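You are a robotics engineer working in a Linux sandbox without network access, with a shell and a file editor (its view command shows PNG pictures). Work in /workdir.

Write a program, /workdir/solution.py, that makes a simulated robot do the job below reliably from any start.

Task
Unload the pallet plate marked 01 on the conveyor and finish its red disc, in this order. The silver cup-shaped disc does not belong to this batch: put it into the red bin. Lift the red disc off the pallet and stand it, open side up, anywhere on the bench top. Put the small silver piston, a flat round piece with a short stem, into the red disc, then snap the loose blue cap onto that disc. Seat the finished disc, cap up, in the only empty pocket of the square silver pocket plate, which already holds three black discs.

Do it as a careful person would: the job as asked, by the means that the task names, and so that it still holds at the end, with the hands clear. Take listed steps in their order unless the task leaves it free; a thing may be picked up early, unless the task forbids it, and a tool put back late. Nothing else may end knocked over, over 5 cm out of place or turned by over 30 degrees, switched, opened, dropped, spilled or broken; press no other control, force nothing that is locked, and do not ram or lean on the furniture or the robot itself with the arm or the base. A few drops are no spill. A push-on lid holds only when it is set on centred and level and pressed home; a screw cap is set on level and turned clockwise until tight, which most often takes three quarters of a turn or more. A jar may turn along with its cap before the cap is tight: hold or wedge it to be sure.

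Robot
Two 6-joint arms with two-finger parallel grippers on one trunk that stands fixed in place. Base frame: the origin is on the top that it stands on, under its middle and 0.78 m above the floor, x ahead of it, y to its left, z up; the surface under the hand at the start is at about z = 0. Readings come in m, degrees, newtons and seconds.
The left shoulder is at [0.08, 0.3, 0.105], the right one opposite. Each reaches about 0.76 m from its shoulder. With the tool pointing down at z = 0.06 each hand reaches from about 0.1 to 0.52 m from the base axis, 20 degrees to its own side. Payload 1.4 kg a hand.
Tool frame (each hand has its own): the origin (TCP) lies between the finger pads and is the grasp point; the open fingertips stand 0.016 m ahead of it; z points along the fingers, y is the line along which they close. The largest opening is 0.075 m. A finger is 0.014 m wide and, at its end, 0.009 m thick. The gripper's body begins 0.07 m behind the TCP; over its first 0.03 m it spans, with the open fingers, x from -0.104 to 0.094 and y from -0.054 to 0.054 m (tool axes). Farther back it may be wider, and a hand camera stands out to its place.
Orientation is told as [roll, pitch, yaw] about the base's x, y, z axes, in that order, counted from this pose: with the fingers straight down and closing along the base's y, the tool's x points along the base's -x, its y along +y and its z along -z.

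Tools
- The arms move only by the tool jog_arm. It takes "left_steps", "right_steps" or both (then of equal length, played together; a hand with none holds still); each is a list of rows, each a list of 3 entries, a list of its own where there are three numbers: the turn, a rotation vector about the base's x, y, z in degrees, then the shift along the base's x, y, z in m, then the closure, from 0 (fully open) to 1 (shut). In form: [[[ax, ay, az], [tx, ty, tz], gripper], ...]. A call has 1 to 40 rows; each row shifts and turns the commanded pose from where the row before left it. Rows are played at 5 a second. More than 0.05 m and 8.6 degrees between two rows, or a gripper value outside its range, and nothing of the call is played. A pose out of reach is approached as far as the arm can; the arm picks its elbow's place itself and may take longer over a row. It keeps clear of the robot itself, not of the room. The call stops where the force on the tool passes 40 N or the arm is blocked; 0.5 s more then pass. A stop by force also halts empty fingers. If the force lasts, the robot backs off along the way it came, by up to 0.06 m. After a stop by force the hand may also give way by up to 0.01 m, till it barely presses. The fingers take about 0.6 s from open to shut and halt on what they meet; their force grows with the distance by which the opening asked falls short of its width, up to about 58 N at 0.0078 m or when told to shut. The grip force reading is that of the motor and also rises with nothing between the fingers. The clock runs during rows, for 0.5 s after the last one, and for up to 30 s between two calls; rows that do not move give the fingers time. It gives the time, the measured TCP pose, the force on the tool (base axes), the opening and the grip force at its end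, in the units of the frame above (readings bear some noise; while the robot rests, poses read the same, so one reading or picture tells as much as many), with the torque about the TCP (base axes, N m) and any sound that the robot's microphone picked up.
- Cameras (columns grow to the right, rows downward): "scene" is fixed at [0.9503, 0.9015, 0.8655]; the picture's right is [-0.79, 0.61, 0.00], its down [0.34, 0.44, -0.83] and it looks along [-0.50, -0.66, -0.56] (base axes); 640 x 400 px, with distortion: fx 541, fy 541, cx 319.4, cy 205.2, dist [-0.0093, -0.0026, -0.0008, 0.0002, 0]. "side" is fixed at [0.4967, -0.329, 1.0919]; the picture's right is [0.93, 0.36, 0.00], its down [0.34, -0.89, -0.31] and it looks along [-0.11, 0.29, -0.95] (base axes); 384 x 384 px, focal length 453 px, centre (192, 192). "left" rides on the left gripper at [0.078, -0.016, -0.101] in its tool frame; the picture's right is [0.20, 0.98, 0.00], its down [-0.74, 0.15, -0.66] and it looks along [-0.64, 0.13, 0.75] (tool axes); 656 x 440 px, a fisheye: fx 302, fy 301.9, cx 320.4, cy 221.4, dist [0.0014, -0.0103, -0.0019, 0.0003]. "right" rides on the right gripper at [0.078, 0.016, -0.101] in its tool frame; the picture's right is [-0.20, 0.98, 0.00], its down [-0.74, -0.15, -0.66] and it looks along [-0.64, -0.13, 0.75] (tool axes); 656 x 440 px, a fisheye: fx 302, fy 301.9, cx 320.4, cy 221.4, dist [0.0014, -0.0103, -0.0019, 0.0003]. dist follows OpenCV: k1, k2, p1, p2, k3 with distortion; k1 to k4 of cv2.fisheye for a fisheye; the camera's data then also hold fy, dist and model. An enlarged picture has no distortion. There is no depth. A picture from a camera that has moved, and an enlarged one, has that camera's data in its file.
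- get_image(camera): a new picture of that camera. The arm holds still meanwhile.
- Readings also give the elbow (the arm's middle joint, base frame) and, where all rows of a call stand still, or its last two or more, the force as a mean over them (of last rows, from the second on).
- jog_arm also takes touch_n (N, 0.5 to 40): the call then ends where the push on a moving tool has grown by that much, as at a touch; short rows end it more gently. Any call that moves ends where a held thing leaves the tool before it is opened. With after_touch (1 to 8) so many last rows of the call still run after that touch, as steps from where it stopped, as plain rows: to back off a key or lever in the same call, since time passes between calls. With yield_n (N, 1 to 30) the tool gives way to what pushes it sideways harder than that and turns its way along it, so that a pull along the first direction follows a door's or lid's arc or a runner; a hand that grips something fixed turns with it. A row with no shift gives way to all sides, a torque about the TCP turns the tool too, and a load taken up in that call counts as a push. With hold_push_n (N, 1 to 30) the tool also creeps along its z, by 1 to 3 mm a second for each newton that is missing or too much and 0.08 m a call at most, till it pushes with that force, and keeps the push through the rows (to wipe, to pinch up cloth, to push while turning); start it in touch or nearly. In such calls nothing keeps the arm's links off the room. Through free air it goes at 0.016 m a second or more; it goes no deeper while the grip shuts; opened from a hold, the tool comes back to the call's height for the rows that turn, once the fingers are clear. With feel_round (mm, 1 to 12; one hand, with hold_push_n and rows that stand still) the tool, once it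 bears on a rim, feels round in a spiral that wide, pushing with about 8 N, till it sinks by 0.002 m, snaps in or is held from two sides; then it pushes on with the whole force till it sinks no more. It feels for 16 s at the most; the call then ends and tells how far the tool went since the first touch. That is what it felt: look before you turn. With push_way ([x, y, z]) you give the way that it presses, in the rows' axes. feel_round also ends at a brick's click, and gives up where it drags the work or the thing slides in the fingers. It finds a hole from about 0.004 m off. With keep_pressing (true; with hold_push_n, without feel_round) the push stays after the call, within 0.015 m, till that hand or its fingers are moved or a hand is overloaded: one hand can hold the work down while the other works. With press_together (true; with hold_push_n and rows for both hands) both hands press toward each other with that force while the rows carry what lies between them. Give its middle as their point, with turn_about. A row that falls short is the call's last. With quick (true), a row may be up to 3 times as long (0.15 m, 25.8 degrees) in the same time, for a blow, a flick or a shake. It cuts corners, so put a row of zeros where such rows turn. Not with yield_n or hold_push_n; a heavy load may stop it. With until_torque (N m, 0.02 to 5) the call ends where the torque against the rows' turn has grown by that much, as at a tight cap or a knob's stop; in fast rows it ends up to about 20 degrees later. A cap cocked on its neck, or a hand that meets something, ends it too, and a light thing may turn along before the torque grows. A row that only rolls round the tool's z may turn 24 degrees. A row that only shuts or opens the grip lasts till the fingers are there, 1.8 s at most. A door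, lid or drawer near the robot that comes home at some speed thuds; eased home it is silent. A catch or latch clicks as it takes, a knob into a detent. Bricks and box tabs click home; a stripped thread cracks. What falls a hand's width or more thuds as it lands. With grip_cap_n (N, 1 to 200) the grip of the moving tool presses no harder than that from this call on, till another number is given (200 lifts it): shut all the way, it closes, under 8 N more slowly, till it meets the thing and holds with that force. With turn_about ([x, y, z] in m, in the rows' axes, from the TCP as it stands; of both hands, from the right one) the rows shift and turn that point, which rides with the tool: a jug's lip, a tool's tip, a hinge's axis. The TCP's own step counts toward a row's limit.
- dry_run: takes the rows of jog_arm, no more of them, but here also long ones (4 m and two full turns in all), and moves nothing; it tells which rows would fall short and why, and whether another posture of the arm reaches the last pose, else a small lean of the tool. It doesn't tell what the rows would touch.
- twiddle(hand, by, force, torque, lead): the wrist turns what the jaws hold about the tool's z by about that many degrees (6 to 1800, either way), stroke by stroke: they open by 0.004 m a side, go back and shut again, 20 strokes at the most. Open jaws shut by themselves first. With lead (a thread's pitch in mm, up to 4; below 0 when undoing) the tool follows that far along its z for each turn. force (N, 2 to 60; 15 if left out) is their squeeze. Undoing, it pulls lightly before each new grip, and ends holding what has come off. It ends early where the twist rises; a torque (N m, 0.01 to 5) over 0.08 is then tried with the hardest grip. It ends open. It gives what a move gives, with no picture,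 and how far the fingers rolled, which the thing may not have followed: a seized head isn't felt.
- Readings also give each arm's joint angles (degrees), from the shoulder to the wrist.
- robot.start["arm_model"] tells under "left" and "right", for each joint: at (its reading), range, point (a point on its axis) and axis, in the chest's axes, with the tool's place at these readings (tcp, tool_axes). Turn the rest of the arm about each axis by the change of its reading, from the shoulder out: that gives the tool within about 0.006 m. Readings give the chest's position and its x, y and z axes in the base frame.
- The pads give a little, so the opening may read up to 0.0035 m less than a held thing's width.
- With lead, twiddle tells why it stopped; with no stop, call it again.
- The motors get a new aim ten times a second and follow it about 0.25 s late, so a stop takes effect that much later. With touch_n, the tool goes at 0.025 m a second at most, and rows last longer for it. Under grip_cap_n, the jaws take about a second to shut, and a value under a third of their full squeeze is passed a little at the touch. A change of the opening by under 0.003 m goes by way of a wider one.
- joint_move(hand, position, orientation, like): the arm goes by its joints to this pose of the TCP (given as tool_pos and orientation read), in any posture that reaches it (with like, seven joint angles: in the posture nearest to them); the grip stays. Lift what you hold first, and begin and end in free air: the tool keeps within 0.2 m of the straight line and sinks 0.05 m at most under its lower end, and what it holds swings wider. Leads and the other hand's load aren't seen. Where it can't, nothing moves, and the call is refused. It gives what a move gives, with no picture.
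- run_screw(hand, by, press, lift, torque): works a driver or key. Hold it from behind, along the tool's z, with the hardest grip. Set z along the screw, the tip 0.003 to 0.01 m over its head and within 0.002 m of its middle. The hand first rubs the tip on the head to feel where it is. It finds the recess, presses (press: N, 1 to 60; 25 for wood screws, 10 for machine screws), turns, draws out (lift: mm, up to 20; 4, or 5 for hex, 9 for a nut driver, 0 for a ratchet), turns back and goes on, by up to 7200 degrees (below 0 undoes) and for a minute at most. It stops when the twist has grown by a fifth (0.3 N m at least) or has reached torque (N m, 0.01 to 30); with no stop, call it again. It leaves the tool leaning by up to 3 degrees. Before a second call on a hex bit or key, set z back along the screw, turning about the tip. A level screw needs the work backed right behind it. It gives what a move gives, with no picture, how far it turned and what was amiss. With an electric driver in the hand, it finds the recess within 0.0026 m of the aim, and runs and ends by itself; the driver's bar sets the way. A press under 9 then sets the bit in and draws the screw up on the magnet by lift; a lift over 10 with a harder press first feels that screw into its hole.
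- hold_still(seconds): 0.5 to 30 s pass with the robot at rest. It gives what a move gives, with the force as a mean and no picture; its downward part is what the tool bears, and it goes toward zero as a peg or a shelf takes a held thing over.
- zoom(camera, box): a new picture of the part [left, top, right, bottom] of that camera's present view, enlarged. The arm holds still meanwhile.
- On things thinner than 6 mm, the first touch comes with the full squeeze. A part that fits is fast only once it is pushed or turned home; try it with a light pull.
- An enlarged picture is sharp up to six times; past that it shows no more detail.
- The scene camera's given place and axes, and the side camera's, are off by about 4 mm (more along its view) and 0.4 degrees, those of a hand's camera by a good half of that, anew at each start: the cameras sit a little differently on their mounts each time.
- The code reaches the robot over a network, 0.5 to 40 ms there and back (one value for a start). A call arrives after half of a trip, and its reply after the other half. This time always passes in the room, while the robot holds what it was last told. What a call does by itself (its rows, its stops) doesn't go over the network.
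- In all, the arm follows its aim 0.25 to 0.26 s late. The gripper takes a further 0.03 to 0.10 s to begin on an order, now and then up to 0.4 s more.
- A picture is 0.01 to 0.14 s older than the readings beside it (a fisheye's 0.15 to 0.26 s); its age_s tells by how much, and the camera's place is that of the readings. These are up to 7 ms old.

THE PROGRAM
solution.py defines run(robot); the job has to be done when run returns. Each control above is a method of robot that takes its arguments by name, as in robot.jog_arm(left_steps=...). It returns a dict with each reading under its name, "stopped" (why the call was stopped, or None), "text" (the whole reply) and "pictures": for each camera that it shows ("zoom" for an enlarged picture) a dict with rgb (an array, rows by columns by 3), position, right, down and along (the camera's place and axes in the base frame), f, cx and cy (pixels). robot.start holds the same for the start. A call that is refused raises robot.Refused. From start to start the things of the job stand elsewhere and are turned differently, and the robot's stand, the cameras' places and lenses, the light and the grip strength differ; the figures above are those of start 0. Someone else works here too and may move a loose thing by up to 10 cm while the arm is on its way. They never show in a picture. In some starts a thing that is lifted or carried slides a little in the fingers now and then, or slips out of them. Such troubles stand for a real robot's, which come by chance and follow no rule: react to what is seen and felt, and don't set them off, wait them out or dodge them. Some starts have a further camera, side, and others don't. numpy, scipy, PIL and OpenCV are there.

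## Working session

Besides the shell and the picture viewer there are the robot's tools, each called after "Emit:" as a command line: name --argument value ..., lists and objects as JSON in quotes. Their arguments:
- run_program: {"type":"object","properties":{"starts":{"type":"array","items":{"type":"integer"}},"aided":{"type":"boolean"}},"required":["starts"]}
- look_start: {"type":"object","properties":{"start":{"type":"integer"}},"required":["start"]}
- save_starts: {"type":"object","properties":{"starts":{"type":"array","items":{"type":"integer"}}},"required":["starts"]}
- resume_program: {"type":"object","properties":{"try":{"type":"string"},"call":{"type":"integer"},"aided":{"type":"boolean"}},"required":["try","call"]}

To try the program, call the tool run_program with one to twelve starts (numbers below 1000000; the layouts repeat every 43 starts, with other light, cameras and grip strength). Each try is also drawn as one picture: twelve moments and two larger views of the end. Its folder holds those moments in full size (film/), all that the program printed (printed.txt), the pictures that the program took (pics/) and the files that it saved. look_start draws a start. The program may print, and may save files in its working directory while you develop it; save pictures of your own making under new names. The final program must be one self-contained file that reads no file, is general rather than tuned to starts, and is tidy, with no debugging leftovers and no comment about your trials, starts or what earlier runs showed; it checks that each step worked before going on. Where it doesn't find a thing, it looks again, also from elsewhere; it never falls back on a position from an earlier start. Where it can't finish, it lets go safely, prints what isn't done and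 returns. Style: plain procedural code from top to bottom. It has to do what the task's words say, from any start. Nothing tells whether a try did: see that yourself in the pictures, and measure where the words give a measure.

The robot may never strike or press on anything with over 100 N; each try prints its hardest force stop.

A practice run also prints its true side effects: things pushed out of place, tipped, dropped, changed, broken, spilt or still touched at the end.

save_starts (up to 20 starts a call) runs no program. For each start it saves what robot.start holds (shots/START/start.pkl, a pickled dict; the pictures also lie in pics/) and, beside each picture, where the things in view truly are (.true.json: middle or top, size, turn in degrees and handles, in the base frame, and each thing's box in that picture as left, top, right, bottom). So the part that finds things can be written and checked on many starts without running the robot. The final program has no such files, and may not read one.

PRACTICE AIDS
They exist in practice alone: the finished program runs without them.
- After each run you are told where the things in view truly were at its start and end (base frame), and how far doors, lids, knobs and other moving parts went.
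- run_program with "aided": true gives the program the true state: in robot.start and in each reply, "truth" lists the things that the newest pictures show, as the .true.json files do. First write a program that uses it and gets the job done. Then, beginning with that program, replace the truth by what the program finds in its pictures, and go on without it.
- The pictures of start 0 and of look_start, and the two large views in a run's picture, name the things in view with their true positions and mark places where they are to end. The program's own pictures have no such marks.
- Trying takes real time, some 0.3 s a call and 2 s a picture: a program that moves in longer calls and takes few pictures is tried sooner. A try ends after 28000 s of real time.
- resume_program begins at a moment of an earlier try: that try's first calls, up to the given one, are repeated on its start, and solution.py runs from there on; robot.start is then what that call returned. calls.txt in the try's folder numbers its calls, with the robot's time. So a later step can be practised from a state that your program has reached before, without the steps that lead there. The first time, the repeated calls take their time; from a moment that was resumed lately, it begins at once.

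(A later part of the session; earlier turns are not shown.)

```bash
cd /workdir; cat src/p2_*.py src/p3_*.py
```

```text
# ---------------------------------------------------------------- pictures

def project(view, points):
    """Pixels at which a view shows these places."""
    x, y, z = np.moveaxis((points - view.eye) @ view.axes, -1, 0)
    if view.fisheye is None:
        scale = 1 / np.maximum(z, 1e-3)
    else:
        radius = np.hypot(x, y) + 1e-12
        angle = np.arctan2(radius, z)
        scale = angle * np.polyval(view.fisheye, angle * angle) / radius
    return np.stack([x * scale, y * scale], -1) * view.focal + view.centre


def rays(view, pixels):
    """Directions in which a wide view's pixels look."""
    flat = (pixels - view.centre) / view.focal
    radius = np.linalg.norm(flat, axis=-1, keepdims=True)
    angle = radius
    for _ in range(3):
        angle = radius / np.polyval(view.fisheye, angle * angle)
    return np.concatenate([unit(flat) * np.sin(angle), np.cos(angle)], -1) @ view.axes.T


def look_up(image, pixels):
    """The image's values at the nearest pixels; those outside get the border's."""
    index = np.clip(np.rint(pixels).astype(int), 0, [image.shape[1] - 1, image.shape[0] - 1])
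    return image[index[..., 1], index[..., 0]]


def channels(rgb, blur):
    """Brightness, redness and blueness on a log scale, so that steps do not depend on the light."""
    log = np.log(cv2.GaussianBlur(rgb.astype(np.float32), (0, 0), blur) + 12)
    return np.dstack([log.mean(2), log[..., 0] - log[..., 1], log[..., 2] - log[..., 1]])


def slopes_of(rgb, blur):
    image = channels(rgb, blur)
    return np.stack([cv2.Sobel(image, -1, 1, 0), cv2.Sobel(image, -1, 0, 1)], 2) / 4


def hide(view, points):
    """Mark what lies behind the hull of these places as not to be used."""
    hull = cv2.convexHull(np.clip(project(view, points), -3000, 3000).astype(np.int32))
    cv2.fillConvexPoly(view.usable, hull, 0)


def drum(foot, axis, radius, low, high):
    """Points on the two rims of a cylinder, whose sizes are in mm."""
    first, second = across(axis)
    angles = np.linspace(0, 2 * np.pi, 24)[:, None]
    ring = radius * (np.cos(angles) * first + np.sin(angles) * second)
    return foot + MM * np.vstack([ring + low * axis, ring + high * axis])


def hide_held(job, view):
    held, shape = job.held, SHAPES[job.held.name]
    foot, axis = view.tool_pos + view.tool_axes @ held.foot, view.tool_axes @ held.axis
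    hide(view, drum(foot, axis, shape.radius + 1, 0, 8 if held.name == "piston" else shape.height))


def redness(view, foot, radii, heights, angles):
    """How red a view shows places round an upright axis: radii and heights in mm, angles from the far side."""
    beyond = bearing(foot - view.eye)
    points = [foot + MM * (r * heading(beyond + angle) + z * UP) for r in radii for z in heights for angle in angles]
    return np.median(look_up(channels(view.rgb, 1.5)[..., 1], project(view, np.array(points))))


def shows_base(view, foot, axis, height):
    """Whether the end of a disc that its axis points to is its base: a plain face, with no bore and no blue cap."""
    image = channels(view.rgb, 1.5)
    inner, rim, edge = (look_up(image, project(view, drum(foot, axis, radius, level, level)))
                        for radius, level in ((13.5, height), (17, height), (20, height - 2)))
    return np.percentile(np.abs(inner - rim).max(1), 70) < 0.15 and np.percentile(edge[:, 2] - edge[:, 1], 75) < 0.2


def shows_empty(view, floor):
    """Whether a pocket's floor looks like the plate round it."""
    image = channels(view.rgb, 1.5)
    inner, outer = (project(view, drum(floor, UP, radius, level, level)) for radius, level in ((10, 3), (26, 7)))
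    inner, outer = (np.median(look_up(image, pixels[np.argsort(look_up(view.usable, pixels), kind="stable")[-20:]]), 0)
                    for pixels in (inner, outer))
    say('   empty', (inner - outer).astype(float).round(2).tolist())
    return inner[0] - outer[0] > -0.8 and np.abs(inner - outer)[1:].max() < 0.3


def camera_pose(picture):
    axes = Rotation.from_matrix(np.array([picture["right"], picture["down"], picture["along"]]).T)
    return np.array(picture["position"]), axes.as_matrix()


def place_view(job, view):
    """Set a view's camera and hand to where they were, by the latest joint offsets."""
    view.eye, view.axes = corrected(job, view.hand, view.joints, *view.read)
    mount_pos, mount_axes = job.mount[view.hand]
    view.tool_axes = view.axes @ mount_axes.T
    view.tool_pos = view.eye - view.tool_axes @ mount_pos
    view.eye = view.eye + view.tool_axes @ job.camera_shift[view.hand]
    return view


def align_camera(job, view):
    """Refine where a camera sits on its hand by where it sees the dark outline of the shut fingers."""
    levels, halves = np.array(FINGER_OUTLINE).T
    edges = [([0, side * np.interp(z, levels, halves), z], [0, side, 0]) for z in range(-20, 23, 2) for side in (1, -1)]
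    edges += [([0, y, levels[-1]], [0, 0, 2]) for y in np.linspace(-1, 1, 9)]
    points, outward = MM * np.array(edges).transpose(1, 0, 2)
    points = points + [0, 0.0012 * OUTWARD[view.hand], 0] + job.camera_shift[view.hand] - CAMERA_SHIFTS[:, None]
    brightness = channels(view.rgb, 1.0)[..., 0]
    outer, inner = (cv2.remap(brightness, project(view, view.tool_pos + (points + step * outward) @ view.tool_axes.T).astype(np.float32),
                              None, cv2.INTER_LINEAR) for step in (0.4, -0.4))
    job.shift_votes[view.hand] += (outer - inner).clip(0, 1).mean(1) / (outer - inner).clip(0, 1).mean(1).max()
    job.camera_shift[view.hand] = CAMERA_SHIFTS[job.shift_votes[view.hand].argmax()]
    place_view(job, view)


def make_view(job, hand, picture):
    view = SimpleNamespace(
        hand=hand, rgb=picture["rgb"], joints=joint_angles(job, hand), read=camera_pose(picture),
        focal=np.array([picture["f"], picture.get("fy", picture["f"])]), centre=np.array([picture["cx"], picture["cy"]]),
        fisheye=np.r_[1, picture["dist"]][::-1] if picture.get("model") == "fisheye" else None)
    place_view(job, view)
    view.usable = np.pad(np.ones(np.subtract(view.rgb.shape[:2], 6), np.uint8), 3)
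    if view.fisheye is not None:
        rows, columns = np.indices(view.usable.shape)
        view.usable[np.hypot(columns - view.centre[0], rows - view.centre[1]) > LENS_ANGLE * view.focal[0]] = 0
    half = opening(job, hand) / MM / 2
    for side in (1, -1):
        for pair in zip(FINGER_COVER, FINGER_COVER[1:]):
            corners = [[x, side * (half + y), z] for z, front, back, thick in pair for x in (front, back) for y in (-1, thick)]
            hide(view, view.tool_pos + MM * np.array(corners) @ view.tool_axes.T)
    hide(view, view.tool_pos + MM * np.array([[x, y, -68] for x in (-106, 0) for y in range(-50, 51, 20)]) @ view.tool_axes.T)
    return view


def wide_view(job, hand):
    view = make_view(job, hand, job.robot.get_image(camera=hand)["pictures"][hand])
    if opening(job, hand) < 0.001:
        align_camera(job, view)
    if job.held and job.held.hand == hand:
        hide_held(job, view)
    view.slopes = slopes_of(view.rgb, 1.1)
    view.bare = bare_bench(view)
    view.colour = channels(view.rgb, 1.0)
    view.colour -= np.median(view.colour[(view.bare if view.bare.any() else view.usable) > 0], 0)
    for earlier in job.views:
        earlier.rgb = earlier.slopes = earlier.colour = None
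    job.views.append(view)
    return view


def close_view(job, hand, middle, radius):
    """An enlarged picture of the ball of this radius round middle; None where the camera does not see it."""
    lens = job.lens[hand]
    pos, axes = pose(job, hand)
    lens.eye, lens.axes = pos + axes @ job.mount[hand][0], axes @ job.mount[hand][1]
    pixel, size = project(lens, middle), np.array(lens.rgb.shape[1::-1])
    if not look_up(np.pad(np.ones(size[::-1] - 8), 4), pixel):
        return None
    half = np.clip(radius * lens.focal[0] / np.linalg.norm(middle - lens.eye), 45, 150)
    pixel = np.clip(pixel, half, size - half)
    box = [int(edge) for edge in np.r_[pixel - half, pixel + half]]
    return make_view(job, hand, job.robot.zoom(camera=hand, box=box)["pictures"]["zoom"])


def bare_bench(view):
    """Which pixels of a wide view show empty bench: those of large smooth patches."""
    edges = np.linalg.norm(view.slopes, axis=(2, 3)) > 0.05
    count, specks, stats, _ = cv2.connectedComponentsWithStats(edges.astype(np.uint8))
    edges &= (stats[:, cv2.CC_STAT_AREA] > 25)[specks]
    smooth = cv2.erode((~edges & (view.usable > 0)).astype(np.uint8), np.ones((5, 5)))
    count, patches = cv2.connectedComponents(smooth, connectivity=4)
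    near = CELLS[apart(CELLS, view.eye) < 2 * view.eye[2]]
    areas = np.bincount(look_up(patches, project(view, near)), minlength=count) * CELL ** 2
    areas[0] = 0
    return cv2.dilate((areas >= max(1e-3, min(0.03, areas.max())))[patches].astype(np.uint8), np.ones((7, 7))) & view.usable


# ------------------------------------------------------------ round things

def round_shape(radius, height, level, arcs, sides=()):
    """Edge points of a turned part, in mm from the middle of its foot, which stands at level (m).

    An arc is (radius, height, from, to, rounding, step), its angles counted from the side that
    faces the camera; a side is (radius, from, to, step). step is how the picture's channels
    change across that edge, going outward.
    """
    rows = [(r, z, np.radians(angle), 0, rounding, *step) for r, z, first, last, rounding, step in arcs
            for angle in np.linspace(first, last, max(4, int((last - first) * r / 80)))]
    rows += [(r, z, 0, side, 0, *step) for r, low, high, step in sides
             for side in (1, -1) for z in np.arange(low, high, 1.5)]
    return SimpleNamespace(radius=radius, height=height, level=level, edges=np.array(rows))


def plain_cylinder(height):
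    return round_shape(20, height, 0, [(19, 1, -80, 80, 1, ANY), (19, height - 1, 100, 260, 1, ANY), (19.6, height - 0.4, -70, 70, 0, ANY)],
                       [(19.95, 3, height - 2, ANY)])


ANY, RED, BLUE, DARK, LIGHT = (0, 0, 0), (0, -1, 0), (0, 0.7, -0.7), (1, 0, 0), (-1, 0, 0)
RED_FOOT, RED_WALL = (19, 1, -80, 80, 1, RED), (19.95, 3, 23, RED)
CAP_TOP = [(19, 28, 100, 260, 1, BLUE), (19.95, 25.1, -70, 70, 0, BLUE)]
RED_TOP = [(19, 24, 100, 260, 1, RED), (16, 24, -70, 70, -1, DARK)]
SILVER_TOP = [(19, 24, 95, 265, 1, ANY), (16, 24, -70, 70, -1, ANY)]
SHAPES = {
    "red disc": round_shape(20, 25, 0, [RED_FOOT] + RED_TOP, [RED_WALL]),
    "red disc on the pallet": round_shape(20, 25, PALLET_SEAT, RED_TOP, [(19.95, 7, 23, RED)]),
    "finished disc": round_shape(20, 29, 0, [RED_FOOT] + CAP_TOP, [RED_WALL]),
    "seated disc": round_shape(20, 29, POCKET_FLOOR, CAP_TOP, [(19.95, 10, 23, RED)]),
    "covered disc": round_shape(20, 29, 0, [RED_FOOT], [(19.95, 3, 20, RED)]),
    "silver disc": plain_cylinder(25),
    "tipped silver disc": plain_cylinder(25),
    "tipped red disc": plain_cylinder(25),
    "tipped finished disc": plain_cylinder(29),
    "silver disc on the pallet": round_shape(20, 25, PALLET_SEAT, SILVER_TOP + [(22, 4, -80, 80, 0, ANY)], [(19.95, 7, 23, ANY)]),
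    "cap": round_shape(20, 8, 0, [(19.95, 4.2, -80, 80, 0, BLUE), (19, 7, 100, 260, 1, BLUE)]),
    "piston": round_shape(15, 16, 0, [(13.75, 3.1, -90, 90, 1, DARK), (14.45, 3.8, -70, 70, 0, LIGHT),
                                      (13.45, 5.1, 110, 250, 1, ANY)], [(3.7, 8, 15, ANY)]),
    "pocket": round_shape(22, 7, POCKET_FLOOR, [(21.5, 6, -180, 176, 0, ANY)]),
}


def outline(view, edges, foot, axis):
    """Pixels of a shape's edge points, and their outward normals, for one foot or for many."""
    radius, height, angle, side, rounding = edges[:, :5].T[..., None]
    foot = foot[..., None, :]
    toward = view.eye - foot - ((view.eye - foot) @ axis)[..., None] * axis
    angle = angle + side * np.arccos(np.minimum(1, MM * radius / np.linalg.norm(toward, axis=-1, keepdims=True)))
    toward = unit(toward)
    sideways = np.cross(axis, toward)
    cos, sin = np.cos(angle), np.sin(angle)
    points = foot + MM * (height * axis + radius * (cos * toward + sin * sideways))
    tangents = np.where(side, side * axis, cos * sideways - sin * toward)
    points += MM * rounding * unit(np.cross(tangents, view.eye - points))
    pixels = project(view, points)
    return pixels, unit(project(view, points + 1e-4 * tangents) - pixels)[..., ::-1] * [-1, 1]


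def response(steps, wanted):
    """How strongly steps in the channels go the way that is wanted; any way counts where none is."""
    return np.where(wanted.any(-1), (steps * wanted).sum(-1), np.linalg.norm(steps, axis=-1))


def scan(view, slopes, edges, feet, axis):
    """How well a shape's outline lies on the picture's edges, for each of many places."""
    scores = []
    for some in np.array_split(feet, len(feet) // 2000 + 1):
        pixels, normals = outline(view, edges, some, axis)
        slope, normals = look_up(slopes, pixels), normals[..., None]
        over = response(slope[..., 0, :] * normals[..., 0, :] + slope[..., 1, :] * normals[..., 1, :], edges[:, 5:])
        along = np.linalg.norm(slope[..., 0, :] * normals[..., 1, :] - slope[..., 1, :] * normals[..., 0, :], axis=-1)
        worth = over / (np.abs(over) + 0.05) - 0.6 * along / (along + 0.05)
        scores.append((worth * look_up(view.usable, pixels)).mean(1))
    return np.concatenate(scores)


def rough_foot(view, shape, guess, axis, reach, depth):
    """The place near guess at which the shape's outline best meets the picture's edges."""
    sight = guess + MM * shape.edges[0, 1] * axis - view.eye
    scale = pixels_per_mm(view, guess)
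    step = max(0.7, reach / 20)
    offsets = np.arange(-reach, reach + step, step)
    offsets = np.array([(a, b) for a in offsets for b in offsets if np.hypot(a, b) <= reach]) @ across(unit(sight)) * MM
    feet = np.vstack([guess + (sight + offsets) * stretch - sight for stretch in np.arange(1 - depth, 1.001 + depth, 0.03)])
    slopes = slopes_of(view.rgb, max(0.9, 0.8 * step * scale)) * max(1, 0.9 * step * scale)
    return feet[scan(view, slopes, shape.edges[::2], feet, axis).argmax()]


def pixels_per_mm(view, place):
    spans = project(view, place + MM * np.array(across(unit(place - view.eye)))) - project(view, place)
    return np.sqrt(abs(np.linalg.det(spans)))


def locate(view, name, guess, axis=UP, reach=12, depth=0.06, give=4.0):
    """Fit a shape to an enlarged view, starting within reach (mm) of guess and about give degrees of axis.

    It returns the foot, the axis, and as fit the share of the outline that lies on edges.
    """
    shape = SHAPES[name]
    guess = rough_foot(view, shape, guess, axis, reach, depth)
    scale = pixels_per_mm(view, guess)
    image, leans = channels(view.rgb, max(0.6, 0.12 * scale)), np.radians(across(axis))
    state = np.r_[guess / MM, 0, 0]
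    step = max(0.25, 0.05 * scale)
    width = max(2, round(0.2 * scale / step))

    def draw(state):
        return outline(view, shape.edges, state[:3] * MM, unit(axis + state[3:] @ leans))

    for span in (1.5, 1.0, 0.7, 0.5):
        pixels, normals = draw(state)
        count = int(max(span * scale, 1.5) / step) + width
        offsets = np.arange(-count, count + 1) * step
        lines = pixels[:, None] + offsets[:, None] * normals[:, None]
        profiles = np.mean([cv2.remap(image, (lines + aside * scale * normals[:, None, ::-1] * [1, -1]).astype(np.float32),
                                      None, cv2.INTER_LINEAR) for aside in (-0.3, 0, 0.3)], 0)
        steps = response(profiles[:, 2 * width:] - profiles[:, :-2 * width], shape.edges[:, None, 5:])
        best, strength, shown = steps.argmax(1), steps.max(1), look_up(view.usable, pixels) > 0
        good = shown & (best > 0) & (best < steps.shape[1] - 1) & (strength > 0.03)
        if good.sum() < 12:
            return SimpleNamespace(foot=guess, axis=axis, fit=0.0)
        found = pixels + offsets[best + width, None] * normals
        weights = np.sqrt(strength[good] / (strength[good] + 0.05))
        solution = least_squares(
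            lambda x: np.r_[((draw(x)[0] - found) * normals).sum(1)[good] * weights / scale, 0.3 * x[3:] / give],
            state, loss="soft_l1" if span > 1.2 else "cauchy", f_scale=span / 3, x_scale=[1, 1, 1, give, give], max_nfev=15)
        state = solution.x
    close = np.abs(solution.fun[:-2] / weights) < max(0.3, 0.6 / scale)
    return SimpleNamespace(foot=state[:3] * MM, axis=unit(axis + state[3:] @ leans),
                           fit=close.sum() / max(shown.sum(), 0.6 * len(shown)))


def calibrate(job, view, sighting, height, axis_noise):
    """Refine the arm's joint offsets by a thing known to stand upright at this height, and move the sighting along."""
    hand = view.hand
    seen_foot, seen_axis = (sighting.foot - view.eye) @ view.axes, sighting.axis @ view.axes
    points, hinges = forward(job, hand, view.joints + job.offset[hand])[2:]
    slopes = np.radians(np.vstack([np.cross(hinges, UP).T[:2], np.cross(hinges, sighting.foot - points).T[2:]]))
    doubt = job.doubt[hand] + np.diag((0.15 * OFFSET_SPREAD) ** 2)
    noise = np.diag([np.radians(axis_noise), np.radians(axis_noise), 0.006 * np.linalg.norm(seen_foot)]) ** 2
    gain = doubt @ slopes.T @ np.linalg.inv(slopes @ doubt @ slopes.T + noise)
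    job.offset[hand][TURNING_JOINTS] -= gain @ np.r_[sighting.axis[:2], sighting.foot[2] - height]
    job.doubt[hand] = doubt - gain @ slopes @ doubt
    for earlier in job.views + [view]:
        place_view(job, earlier)
    sighting.foot, sighting.axis = view.eye + view.axes @ seen_foot, view.axes @ seen_axis


# ------------------------------------------- first sightings in a wide view

def ring(radius, count=24):
    return radius * np.array([heading(yaw) for yaw in np.arange(count) * 360 / count])


def on_level(view, wanted, height, reach=0.6):
    """Where every other one of the wanted pixels meets the level at this height."""
    looks = rays(view, 2 * np.argwhere((wanted & (view.usable > 0))[::2, ::2])[:, ::-1])
    drop = view.eye[2] - height
    looks = looks[looks[:, 2] < -abs(drop) / reach]
    return view.eye - looks * drop / looks[:, 2:]


def peaks(places, scores, least):
    """The best few places that lie apart, each after its score."""
    found, scores = [], scores.copy()
    while len(found) < 3 and len(scores) and scores.max() > least:
        found.append((scores.max(), places[scores.argmax()]))
        scores[apart(places, found[-1][1]) < 0.04] = -1
    return found


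def coloured_places(view, wanted, shape, height):
    """Feet of the coloured patches whose size puts them near this height."""
    count, patches, stats, middles = cv2.connectedComponentsWithStats((wanted & (view.usable > 0)).astype(np.uint8))
    found = []
    for (_, _, wide, tall, area), middle in zip(stats[1:], middles[1:]):
        look = rays(view, middle)
        if area < 120 or area < 0.45 * wide * tall or look[2] > -0.1:
            continue
        angle = np.arccos(look @ view.axes[:, 2])
        face = np.pi * shape.radius ** 2 * -look[2] + 1.6 * shape.radius * shape.height * np.hypot(*look[:2])
        distance = MM * view.focal[0] * np.sqrt(face / (area * np.sinc(angle / np.pi)))
        foot = view.eye + distance * look - MM * shape.height / 2 * UP
        if abs(foot[2] - height) < 0.02 + 0.08 * distance and distance < 0.65:
            found.append((1 - abs(foot[2] - height) / 0.05, foot))
        elif height == 0 and 0.7 < (view.eye[2] - foot[2]) / view.eye[2] < 1.45 and view.eye[2] < -0.55 * look[2]:
            found.append((0.0, (view.eye - look * (view.eye[2] - MM * shape.height / 2) / look[2]) * FLAT))
    return found


def grey_places(view, radius, height):
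    """Feet of small round things without colour that stand mostly clear on the bench."""
    middles = on_level(view, (view.bare == 0) & (np.abs(view.colour[..., 1:]).max(2) < 0.25), MM * height)
    clear = look_up(view.bare, project(view, middles[:, None] + ring(MM * (1.2 * radius + 9)))).mean(1)
    filled = 1 - look_up(view.bare, project(view, middles[:, None] + ring(MM * 0.6 * radius, 8))).mean(1)
    shades = look_up(view.colour, project(view, middles[:, None] + ring(MM * 0.7 * radius, 8)))
    likely = (clear > 0.35) & (filled > 0.7) & (np.median(shades[..., 0], 1) > -0.8) & (np.abs(shades[..., 1:]).max((1, 2)) < 0.35)
    rim = round_shape(radius, 0, 0, [(radius, 0, -180, 172, 0, ANY)]).edges[::2]
    scores = scan(view, view.slopes, rim, middles[likely], UP) + 0.3 * clear[likely]
    return peaks(middles[likely] * FLAT, scores, 0.5)


def pocket_places(view):
    """Floors of the round pockets that make a square with three dark discs."""
    dark = cv2.blur(((view.colour[..., 0] < -0.9) | (view.colour[..., 2] - view.colour[..., 1] > 0.7)).astype(np.float32), (11, 11))
    rims = on_level(view, (dark < 0.3) & (np.abs(view.colour[..., 1]) < 0.25)
                    & (ndimage.minimum_filter(view.bare, 45) == 0), PLATE_TOP)
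    beside = look_up(dark, project(view, rims[:, None] + ring(POCKET_PITCH) + 0.012 * UP))
    opposite = look_up(dark, project(view, rims[:, None] + ring(POCKET_PITCH * 2 ** 0.5) + 0.012 * UP))
    square = np.minimum(opposite, np.minimum(np.roll(beside, 3, 1), np.roll(beside, -3, 1))).max(1)
    likely = (square > 0.4) & (beside.mean(1) < 0.45)
    floors = rims[likely] * FLAT + POCKET_FLOOR * UP
    return peaks(floors, scan(view, view.slopes, SHAPES["pocket"].edges[::4], floors, UP) + 0.2 * square[likely], 0.5)


def bin_places(view):
    """Middles of the bin's floor that make its silhouette cover a brick-red patch."""
    brick = (view.colour[..., 1] > 0.3) & (np.abs(view.colour[..., 2] + 0.14) < 0.17) & (view.usable > 0)
    count, patches, stats, middles = cv2.connectedComponentsWithStats(
        cv2.morphologyEx(brick.astype(np.uint8), cv2.MORPH_CLOSE, np.ones((5, 5))))
    corners = np.array([[x, y, z] for x, z in BIN_PROFILE for y in (-BIN_HALF_WIDTH, 0, BIN_HALF_WIDTH)])
    usable, found = view.usable[::2, ::2] > 0, []
    for label in np.flatnonzero(stats[1:, cv2.CC_STAT_AREA] > 900) + 1:
        look, patch = rays(view, middles[label]), patches[::2, ::2] == label
        if look[2] > -0.3:
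            continue

        def misfit(state):
            hull = project(view, state * FLAT + corners @ rotation(UP * state[2] * 10).T) / 2
            cover = np.zeros(patch.shape, np.uint8)
            cv2.fillConvexPoly(cover, cv2.convexHull(np.clip(8 * hull, -9999, 9999).astype(np.int32)), 1, shift=3)
            cover = (cover > 0) & usable
            return -(cover & patch).sum() / (cover | patch).sum()

        start = (view.eye - look * (view.eye[2] - 0.025) / look[2]) * FLAT
        starts = [start + UP * yaw / 10 for yaw in np.arange(6) * np.pi / 3]
        best = min((minimize(misfit, state, method="Nelder-Mead", options=dict(
            initial_simplex=state + 0.025 * np.eye(4)[:, 1:], xatol=1e-3, fatol=5e-3)) for state in starts), key=lambda fit: fit.fun)
        if best.fun < -0.6:
            found.append((-best.fun, best.x * FLAT))
    return found


def silver_places(view, red):
    """Feet of grey cups that stand one seat's pitch from the red disc on its pallet."""
    feet = red + np.vstack([ring(SEAT_PITCH + more, 400) for more in (-0.002, 0, 0.002)])
    return peaks(feet, scan(view, view.slopes, SHAPES["silver disc on the pallet"].edges, feet, UP), 0.1)


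def places(job, view, name):
    """Where a wide view seems to show the thing, as (score, foot), the likeliest first."""
    shape = SHAPES.get(name)
    if name == "bin":
        found = bin_places(view)
    elif name == "pocket":
        found = pocket_places(view)
    elif name == "piston":
        found = grey_places(view, 14.5, 3)
    elif name == "silver disc":
        found = grey_places(view, 22, 12)
    elif name == "silver disc on the pallet":
        found = silver_places(view, job.places["red disc on the pallet"])
    elif name == "cap":
        found = coloured_places(view, view.colour[..., 2] - view.colour[..., 1] > 0.3, shape, 0)
    else:
        wanted = (view.colour[..., 1] > 0.5) & (view.colour[..., 2] > 0.03)
        if name in ("covered disc", "finished disc"):
            blue = cv2.dilate((view.colour[..., 2] - view.colour[..., 1] > 0.3).astype(np.uint8), np.ones((3, 3))) > 0
            wanted = ndimage.binary_propagation(wanted, mask=wanted | blue)
        found = coloured_places(view, wanted, shape, shape.level)
    return sorted(found, key=lambda entry: -entry[0])
```

```bash
cd /workdir; cat src/p5_*.py src/p6_*.py
```

```text
# ------------------------------------------------------------------ finding

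def measure(job, hand, name, guess, reach=12, depth=0.06):
    """The foot of a thing that stands upright near guess, from an enlarged picture; None where it does not."""
    shape = SHAPES[name]
    view = close_view(job, hand, guess + MM * shape.height / 2 * UP, MM * (shape.radius + reach + 12))
    return view and measure_in(job, view, name, guess, reach, depth)


def measure_in(job, view, name, guess, reach=12, depth=0.06):
    shape = SHAPES[name]
    if job.held and job.held.hand == view.hand:
        hide_held(job, view)
    sighting = locate(view, name, guess, reach=reach, depth=depth, give=1 if name == "pocket" else 4)
    sight_line = sighting.foot - view.eye
    if 0.4 < sighting.fit < 0.9 and name != "pocket":
        slope = np.clip((shape.level - sighting.foot[2]) / apart(sight_line, STILL), -0.12, 0.12)
        again = locate(view, name, sighting.foot, unit(UP + slope * unit(sight_line * FLAT)), reach=4, depth=0.03)
        sighting = max(sighting, again, key=lambda one: one.fit)
    show(view, name, sighting, guess)
    if not plausible(job, view, name, sighting):
        return None
    if name == "pocket":
        # Its soft rim tells its distance poorly, so its known height counts too: the more, the steeper the view.
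        look = unit(sight_line)
        sighting.foot += look * look[2] * (shape.level - sighting.foot[2]) / (look[2] ** 2 + 0.25)
    else:
        calibrate(job, view, sighting, shape.level, 4.0 if name in ("piston", "covered disc") else 0.7 if sighting.fit > 0.9 else 2.0)
    job.places[name], job.close = sighting.foot, view
    job.tipped.pop(name, None)
    say('     ->', sighting.foot, 'offset', job.offset[view.hand].round(1).tolist())
    return sighting.foot


def plausible(job, view, name, sighting):
    """Whether a fit is good, upright, at the right height, and not that of a thing with a like outline."""
    shape, sight_line = SHAPES[name], sighting.foot - view.eye
    height = view.eye[2] + sight_line @ sighting.axis - shape.level
    if sighting.fit < LEAST_FIT.get(name, 0.72) or lean(sighting.axis) > 9 or abs(height) > 0.009 + 0.035 * np.linalg.norm(sight_line):
        return False
    if name == "cap":
        return abs(height) < 0.015
    if name == "pocket":
        return shows_empty(view, sighting.foot)
    if name == "seated disc":
        low, high = (redness(view, sighting.foot, [20], [level], range(150, 211, 10)) for level in (1.5, 14))
        say('   seated', low, high, height * 1e3, lean(sighting.axis))
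        return lean(sighting.axis) < 4.5 and (low < 0.6 * high or height < 0.003)
    if name == "red disc":
        return not shows_base(view, sighting.foot, sighting.axis, shape.height)
    if name == "silver disc on the pallet":
        return abs(apart(sighting.foot, job.places["red disc on the pallet"]) - SEAT_PITCH) < 0.01
    return True


def measure_tipped(job, hand, name, guess):
    """The place under the middle of a disc that lies on its side or its open end; its axis goes into job.tipped."""
    shape = SHAPES["tipped " + name]
    view = close_view(job, hand, guess + 0.017 * UP, 0.048)
    if not view:
        return None
    fits = []
    for axis in [UP] + [heading(bearing(view.eye - guess) + turn) for turn in range(-75, 76, 30)]:
        fit = locate(view, "tipped " + name, guess + 0.017 * UP - MM * shape.height / 2 * axis, axis, reach=14, depth=0.09, give=15)
        fit.middle = fit.foot + MM * shape.height / 2 * fit.axis
        if abs(lean(fit.axis) - lean(axis)) < 8 and abs(fit.middle[2] - 0.017) < 0.016:
            fits.append(fit)
    best = max(fits, key=lambda fit: fit.fit, default=None)
    if not best or best.fit < 0.65:
        return None
    show(view, "tipped " + name, best, guess, name)
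    reversed_end = shows_base(view, best.foot, best.axis, shape.height)
    say('   face', reversed_end, lean(best.axis))
    if lean(best.axis) < 45 and (not reversed_end or name == "silver disc"):
        return measure_in(job, view, name, best.foot, reach=4, depth=0.03)
    job.tipped[name] = -best.axis if reversed_end else best.axis
    job.places[name] = best.middle * FLAT
    return job.places[name]


def confirm(job, view, name, near=None):
    """Measure what the wide view just taken seems to show, if so asked only near a place; tells whether it is the thing."""
    seen = places(job, view, name)
    if near is not None:
        seen = sorted(((score - 2 * apart(place, near), place) for score, place in seen if apart(place, near) < 0.16),
                      key=lambda entry: -entry[0])
    say('confirm', view.hand, name, near, [(round(float(s), 2), (1e3 * p).round().tolist()) for s, p in seen])
    if name == "bin":
        job.places.update((name, place) for _, place in seen[:1])
        return bool(seen)
    for place, reach in [(place, 8) for _, place in seen[:2]] + [(near, 24)] * (near is not None):
        if measure(job, view.hand, name, place, reach, depth=0.12) is not None:
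            return True
        if "tipped " + name in SHAPES and not job.held and measure_tipped(job, view.hand, name, place) is not None:
            return True
    return False


def search(job, names, least=0):
    """Sweep both hand cameras over the bench, at least so many times, until they have shown all these things."""
    for hand in HANDS:
        back_out(job, hand)
        set_opening(job, hand, 0)
    for name in names:
        job.places.pop(name, None)
    for count, (*bearings, tilt) in enumerate(SWEEPS, 1):
        play(job, {hand: route_rows(job, hand, *station(job, hand, yaw, tilt=tilt)) for hand, yaw in zip(HANDS, bearings)})
        for hand in HANDS:
            view = wide_view(job, hand)
            for name in names:
                if name not in job.places:
                    confirm(job, view, name)
        if count >= least and all(name in job.places for name in names):
            return True
    return False


def sight(job, hand, name, axes):
    """Hover over a thing's last place, take a fresh look round, and measure the thing; it is forgotten if it is not near."""
    guess = job.places.pop(name)
    if guess[2] > HOVER:
        arm = guess - arm_base(job, hand)
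        travel(job, hand, *station(job, hand, bearing(arm), min(0.44, apart(arm, STILL) - 0.1), 0.29, 43))
    else:
        travel(job, hand, hover_over(guess, axes), axes)
    view = wide_view(job, hand)
    if name == "silver disc on the pallet":
        confirm(job, view, "red disc on the pallet", job.places["red disc on the pallet"])
    found = confirm(job, view, name, guess)
    if not found:
        job.bumps.append((guess, axes))
    return found


def find(job, name, grip, hands=HANDS, onward=(), tilts=ALL_TILTS):
    """Find and measure a thing, upright, with the hand that suits it best; returns that hand's plan, or None."""
    radius, looked = CLEARED.get(name, 0.03), None
    for _ in range(12):
        if name not in job.places and not search(job, [name]):
            return None
        if name in job.tipped:
            if not turn_over(job, name):
                return None
            looked = None
            continue
        plan = choose(job, hands, [(job.places[name], radius + 0.015 * (looked is None)), *onward], grip, tilts, looked or job.busy)
        if not plan or plan.hand == looked:
            return plan
        looked = plan.hand if sight(job, plan.hand, name, plan.axes[0]) else None
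    return None


def find_pallet(job):
    """Measure both discs on the pallet; they also tell where the pallet and the conveyor are in the way."""
    plan = find(job, "red disc on the pallet", DISC_GRIP)
    if not plan or not confirm(job, job.views[-1], "silver disc on the pallet"):
        return False
    red, silver = job.places["red disc on the pallet"], job.places["silver disc on the pallet"]
    left = unit((red - silver) * FLAT) * np.sign(red[1] - silver[1])
    job.pallet = SimpleNamespace(origin=(red + silver) / 2 * FLAT, axes=np.c_[np.cross(left, UP), left, UP])
    return True


# ----------------------------------------------------------------- handling

def holding(job):
    """Whether the thing that was taken is still between the fingers."""
    if job.held and abs(opening(job, job.held.hand) - job.held.grip.width + 0.0012) > 0.0035:
        say('LOST', job.held.name, opening(job, job.held.hand))
        job.places.pop(job.held.name, None)
        job.held = None
    return job.held is not None


def held_pose(job):
    pos, axes = pose(job, job.held.hand)
    return pos + axes @ job.held.foot, axes @ job.held.axis


def reach_round(job, plan, name, grip):
    """Take the open fingers down round a thing, measuring it again on the way; returns its foot, or None."""
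    hand, axes, foot = plan.hand, plan.axes[0], job.places[name]
    top = 0.04 if name in job.tipped else MM * SHAPES[name].height
    if foot[2] > HOVER:
        closer = measure(job, hand, name, foot, reach=6, depth=0.03)
        foot = foot if closer is None else closer
        return foot if settle(job, hand, tcp_over(foot, axes, grip.tips), axes, 0.002) else None
    if plan.risk > SOME_RISK and name not in job.tipped:
        ease(job, hand, tcp_over(foot, axes, 0.07) - 0.008 * facing(axes), axes)
        measure(job, hand, name, foot)
        foot = job.places[name]
        settle(job, hand, tcp_over(foot, axes, 0.065), axes)
    if not ease(job, hand, tcp_over(foot, axes, top + 0.014), axes):
        return None
    foot = (measure_tipped if name in job.tipped else measure)(job, hand, name, foot)
    if foot is None or not settle(job, hand, tcp_over(foot, axes, top + 0.004), axes):
        return None
    if grip.feel is None:
        lower(job, hand, top + 0.004 - grip.tips, force=8, step=0.004, clear=0.012)
        return foot if (pose(job, hand)[0] - tcp_over(foot, axes, grip.tips))[2] < 0.007 else None
    if lower(job, hand, top + 0.011 - grip.feel, clear=top - grip.feel):
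        foot = foot * FLAT + (pose(job, hand)[0] - tcp_over(STILL, axes, grip.feel))[2] * UP
        say('touch at', foot[2] * 1e3)
        if foot[2] > 0.007:
            return None
        settle(job, hand, tcp_over(foot, axes, grip.tips), axes, 0.0006)
    return foot


def shut_on(job, hand, name, foot, grip, tilt):
    """Shut the fingers on a thing that stands at foot; they open again if it is not between them."""
    squeeze(job, hand, 0, grip_cap_n=grip.force)
    pos, axes = pose(job, hand)
    job.held = SimpleNamespace(name=name, hand=hand, grip=grip, tilt=tilt, foot=(foot - pos) @ axes * [1, 0, 1], axis=UP @ axes)
    say('gripped', name, opening(job, hand), job.held.foot)
    if abs(opening(job, hand) - grip.width + 0.0012) > 0.0035:
        job.held = None
        squeeze(job, hand, grip.opening)


def take(job, plan, name, grip):
    """Pick up a thing that was just measured, and hover with it; tells whether it is in the hand."""
    hand, axes = plan.hand, plan.axes[0]
    hover = hover_over(job.places[name], axes)
    set_opening(job, hand, grip.opening)
    travel(job, hand, hover, axes)
    foot = reach_round(job, plan, name, grip)
    if foot is None:
        say('BUMP', name)
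        job.bumps.append((job.places[name], axes))
    else:
        shut_on(job, hand, name.replace(" on the pallet", ""), foot, grip, plan.tilt)
    raise_by(job, hand, 0.015 if hover[2] > PALLET_SEAT else 0.03)
    if job.held:
        del job.places[name]
    move(job, hand, hover, axes, step=0.015)
    return holding(job)


def measure_held(job, view, least=0.75):
    """Update how the thing sits in the fingers, between which it may have slid or swung, if the view shows it clearly."""
    held, best = job.held, None
    for swing in (0, -9, 9, -18, 18):
        turn = rotation([0, np.radians(swing), 0])
        guess = view.tool_pos + view.tool_axes @ (GRIP_POINT + turn @ (held.foot - GRIP_POINT))
        sighting = locate(view, held.name, guess, view.tool_axes @ turn @ held.axis, reach=6, depth=0.03, give=3)
        if not best or sighting.fit > best.fit + 0.1:
            best = sighting
        if best.fit > 0.8:
            break
    show(view, 'held ' + held.name, best, guess, held.name)
    if best.fit > least:
        held.foot, held.axis = (best.foot - view.tool_pos) @ view.tool_axes, best.axis @ view.tool_axes


def carry_to(job, foot, axis=UP, tolerance=0.001):
    """Bring the held thing's foot to this place, with its axis as given."""
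    axes = pose(job, job.held.hand)[1]
    now = axes @ job.held.axis
    axes = rotation(unit(np.cross(now, axis)) * np.arccos(min(1, now @ axis))) @ axes
    return settle(job, job.held.hand, foot - axes @ job.held.foot, axes, tolerance)


def tipped_axis(job):
    """The held thing's axis when it is tipped to go in, its near edge low."""
    angle = np.radians(job.held.grip.tipping)
    return np.cos(angle) * UP - np.sin(angle) * facing(pose(job, job.held.hand)[1])


def line_up(job, seat, gap, tolerance, looks=3, axis=UP):
    """Centre the held thing with its foot gap over the foot of seat; tells whether seat is still there."""
    for _ in range(looks):
        if not carry_to(job, job.places[seat] + gap * UP, axis, tolerance) and holding(job):
            say('BUMP', seat)
            job.bumps.append((job.places[seat], pose(job, job.held.hand)[1]))
            return False
        if not holding(job):
            return False
        view = close_view(job, job.held.hand, job.places[seat] + (gap / 2 + 0.006) * UP, 0.032 + gap / 2)
        measure_held(job, view, 0.75 if gap > 0.035 else 0.85)
        if measure_in(job, view, seat, job.places[seat]) is None:
            return False
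        foot, now = held_pose(job)
        say('line up', foot - job.places[seat], 'lean', lean(now))
        if apart(foot, job.places[seat]) < tolerance and np.linalg.norm(now - axis) < np.radians(2):
            break
    return True


def bring(job, seat):
    """Carry the held thing to its seat, which may have been moved meanwhile, and hover over it."""
    held = job.held
    for _ in range(4):
        plan = seat in job.places or search(job, [seat])
        plan = plan and choose(job, [held.hand], [(job.places[seat] + held.grip.over * UP, CLEARED[seat] + 0.015)],
                               held.grip, [held.tilt])
        if not plan or not holding(job):
            return False
        before = job.places[seat]
        if sight(job, held.hand, seat, tool_axes(bearing(facing(plan.axes[0])), held.tilt)) and apart(job.places[seat], before) < 0.025:
            return holding(job)
    return False


def press(job, hand, force, **options):
    """Push straight down with this force."""
    return play(job, {hand: [(STILL, STILL)] * 10}, hold_push_n=force, push_way=[0, 0, -1], **options)


def release(job, gap=0.006):
    """Open the fingers by gap a side and draw them straight up, clear of the thing."""
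    hand, grip = job.held.hand, job.held.grip
    job.held = None
    squeeze(job, hand, grip.width + 2 * gap)
    raise_by(job, hand, 0.035)


def back_out(job, hand):
    """Go up from the bench to the height at which the hands travel."""
    pos, axes = pose(job, hand)
    if pos[2] < HOVER - 0.01:
        move(job, hand, hover_over(pos * FLAT, axes), axes, step=0.015)


def put_down(job, partners, level=True):
    """Set the held thing on a free place of the bench, handy for partners; tells whether it is seen standing there."""
    hand, name = job.held.hand, job.held.name
    back_out(job, hand)
    for look in (True, False):
        spot, axes = work_spot(job, hand, job.held.tilt, partners)
        say('spot', spot)
        if spot is None:
            return False
        travel(job, hand, hover_over(spot, axes), axes)
        if not holding(job):
            return False
        if look:
            wide_view(job, hand)
    if level:
        measure_held(job, close_view(job, hand, held_pose(job)[0] + 0.01 * UP, 0.04))
    carry_to(job, spot + 0.012 * UP, tolerance=0.003)
    lower(job, hand, 0.026, clear=0.009)
    say('set down', held_pose(job)[0])
    release(job, 0.008)
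    job.places[name] = spot
    standing = measure(job, hand, name, spot) is not None
    back_out(job, hand)
    return standing


def turn_over(job, name):
    """Give a tipped disc a turn that lets it drop onto its base or its side; tells whether there was a way to try."""
    plan = choose_turn(job, name)
    if plan and sight(job, plan.hand, name, plan.axes[0]) and name in job.tipped:
        plan = choose_turn(job, name)
        say('turn', plan and (plan.hand, plan.tilt, plan.end, bearing(facing(plan.axes[0])), plan.cost))
        if plan and take(job, plan, name, DISC_GRIP):
            held = job.held
            middle = held.foot + 0.018 * held.axis
            held.tilt, held.axis = plan.end, UP @ tool_axes(0, plan.end)
            held.foot = middle - 0.024 * held.axis
            del job.tipped[name]
            put_down(job, ["pocket"], level=False)
    return plan is not None and not job.held


def fetch(job, name, grip, seat, tilts=ALL_TILTS):
    """Pick up a thing so that it can go on to seat, by way of a free place where that is safer; tells whether it is in the hand."""
    for last in (False, True):
        plan = find(job, name, grip, onward=[(job.places[seat] + grip.over * UP, CLEARED[seat] + 0.015)], tilts=tilts)
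        if plan and (last or plan.risk < SOME_RISK and plan.cost < MOST_RISK):
            return take(job, plan, name, grip)
        plan = name in job.places and find(job, name, grip)
        if not plan or not take(job, plan, name, grip) or not put_down(job, [seat]):
            return False
    return False
```

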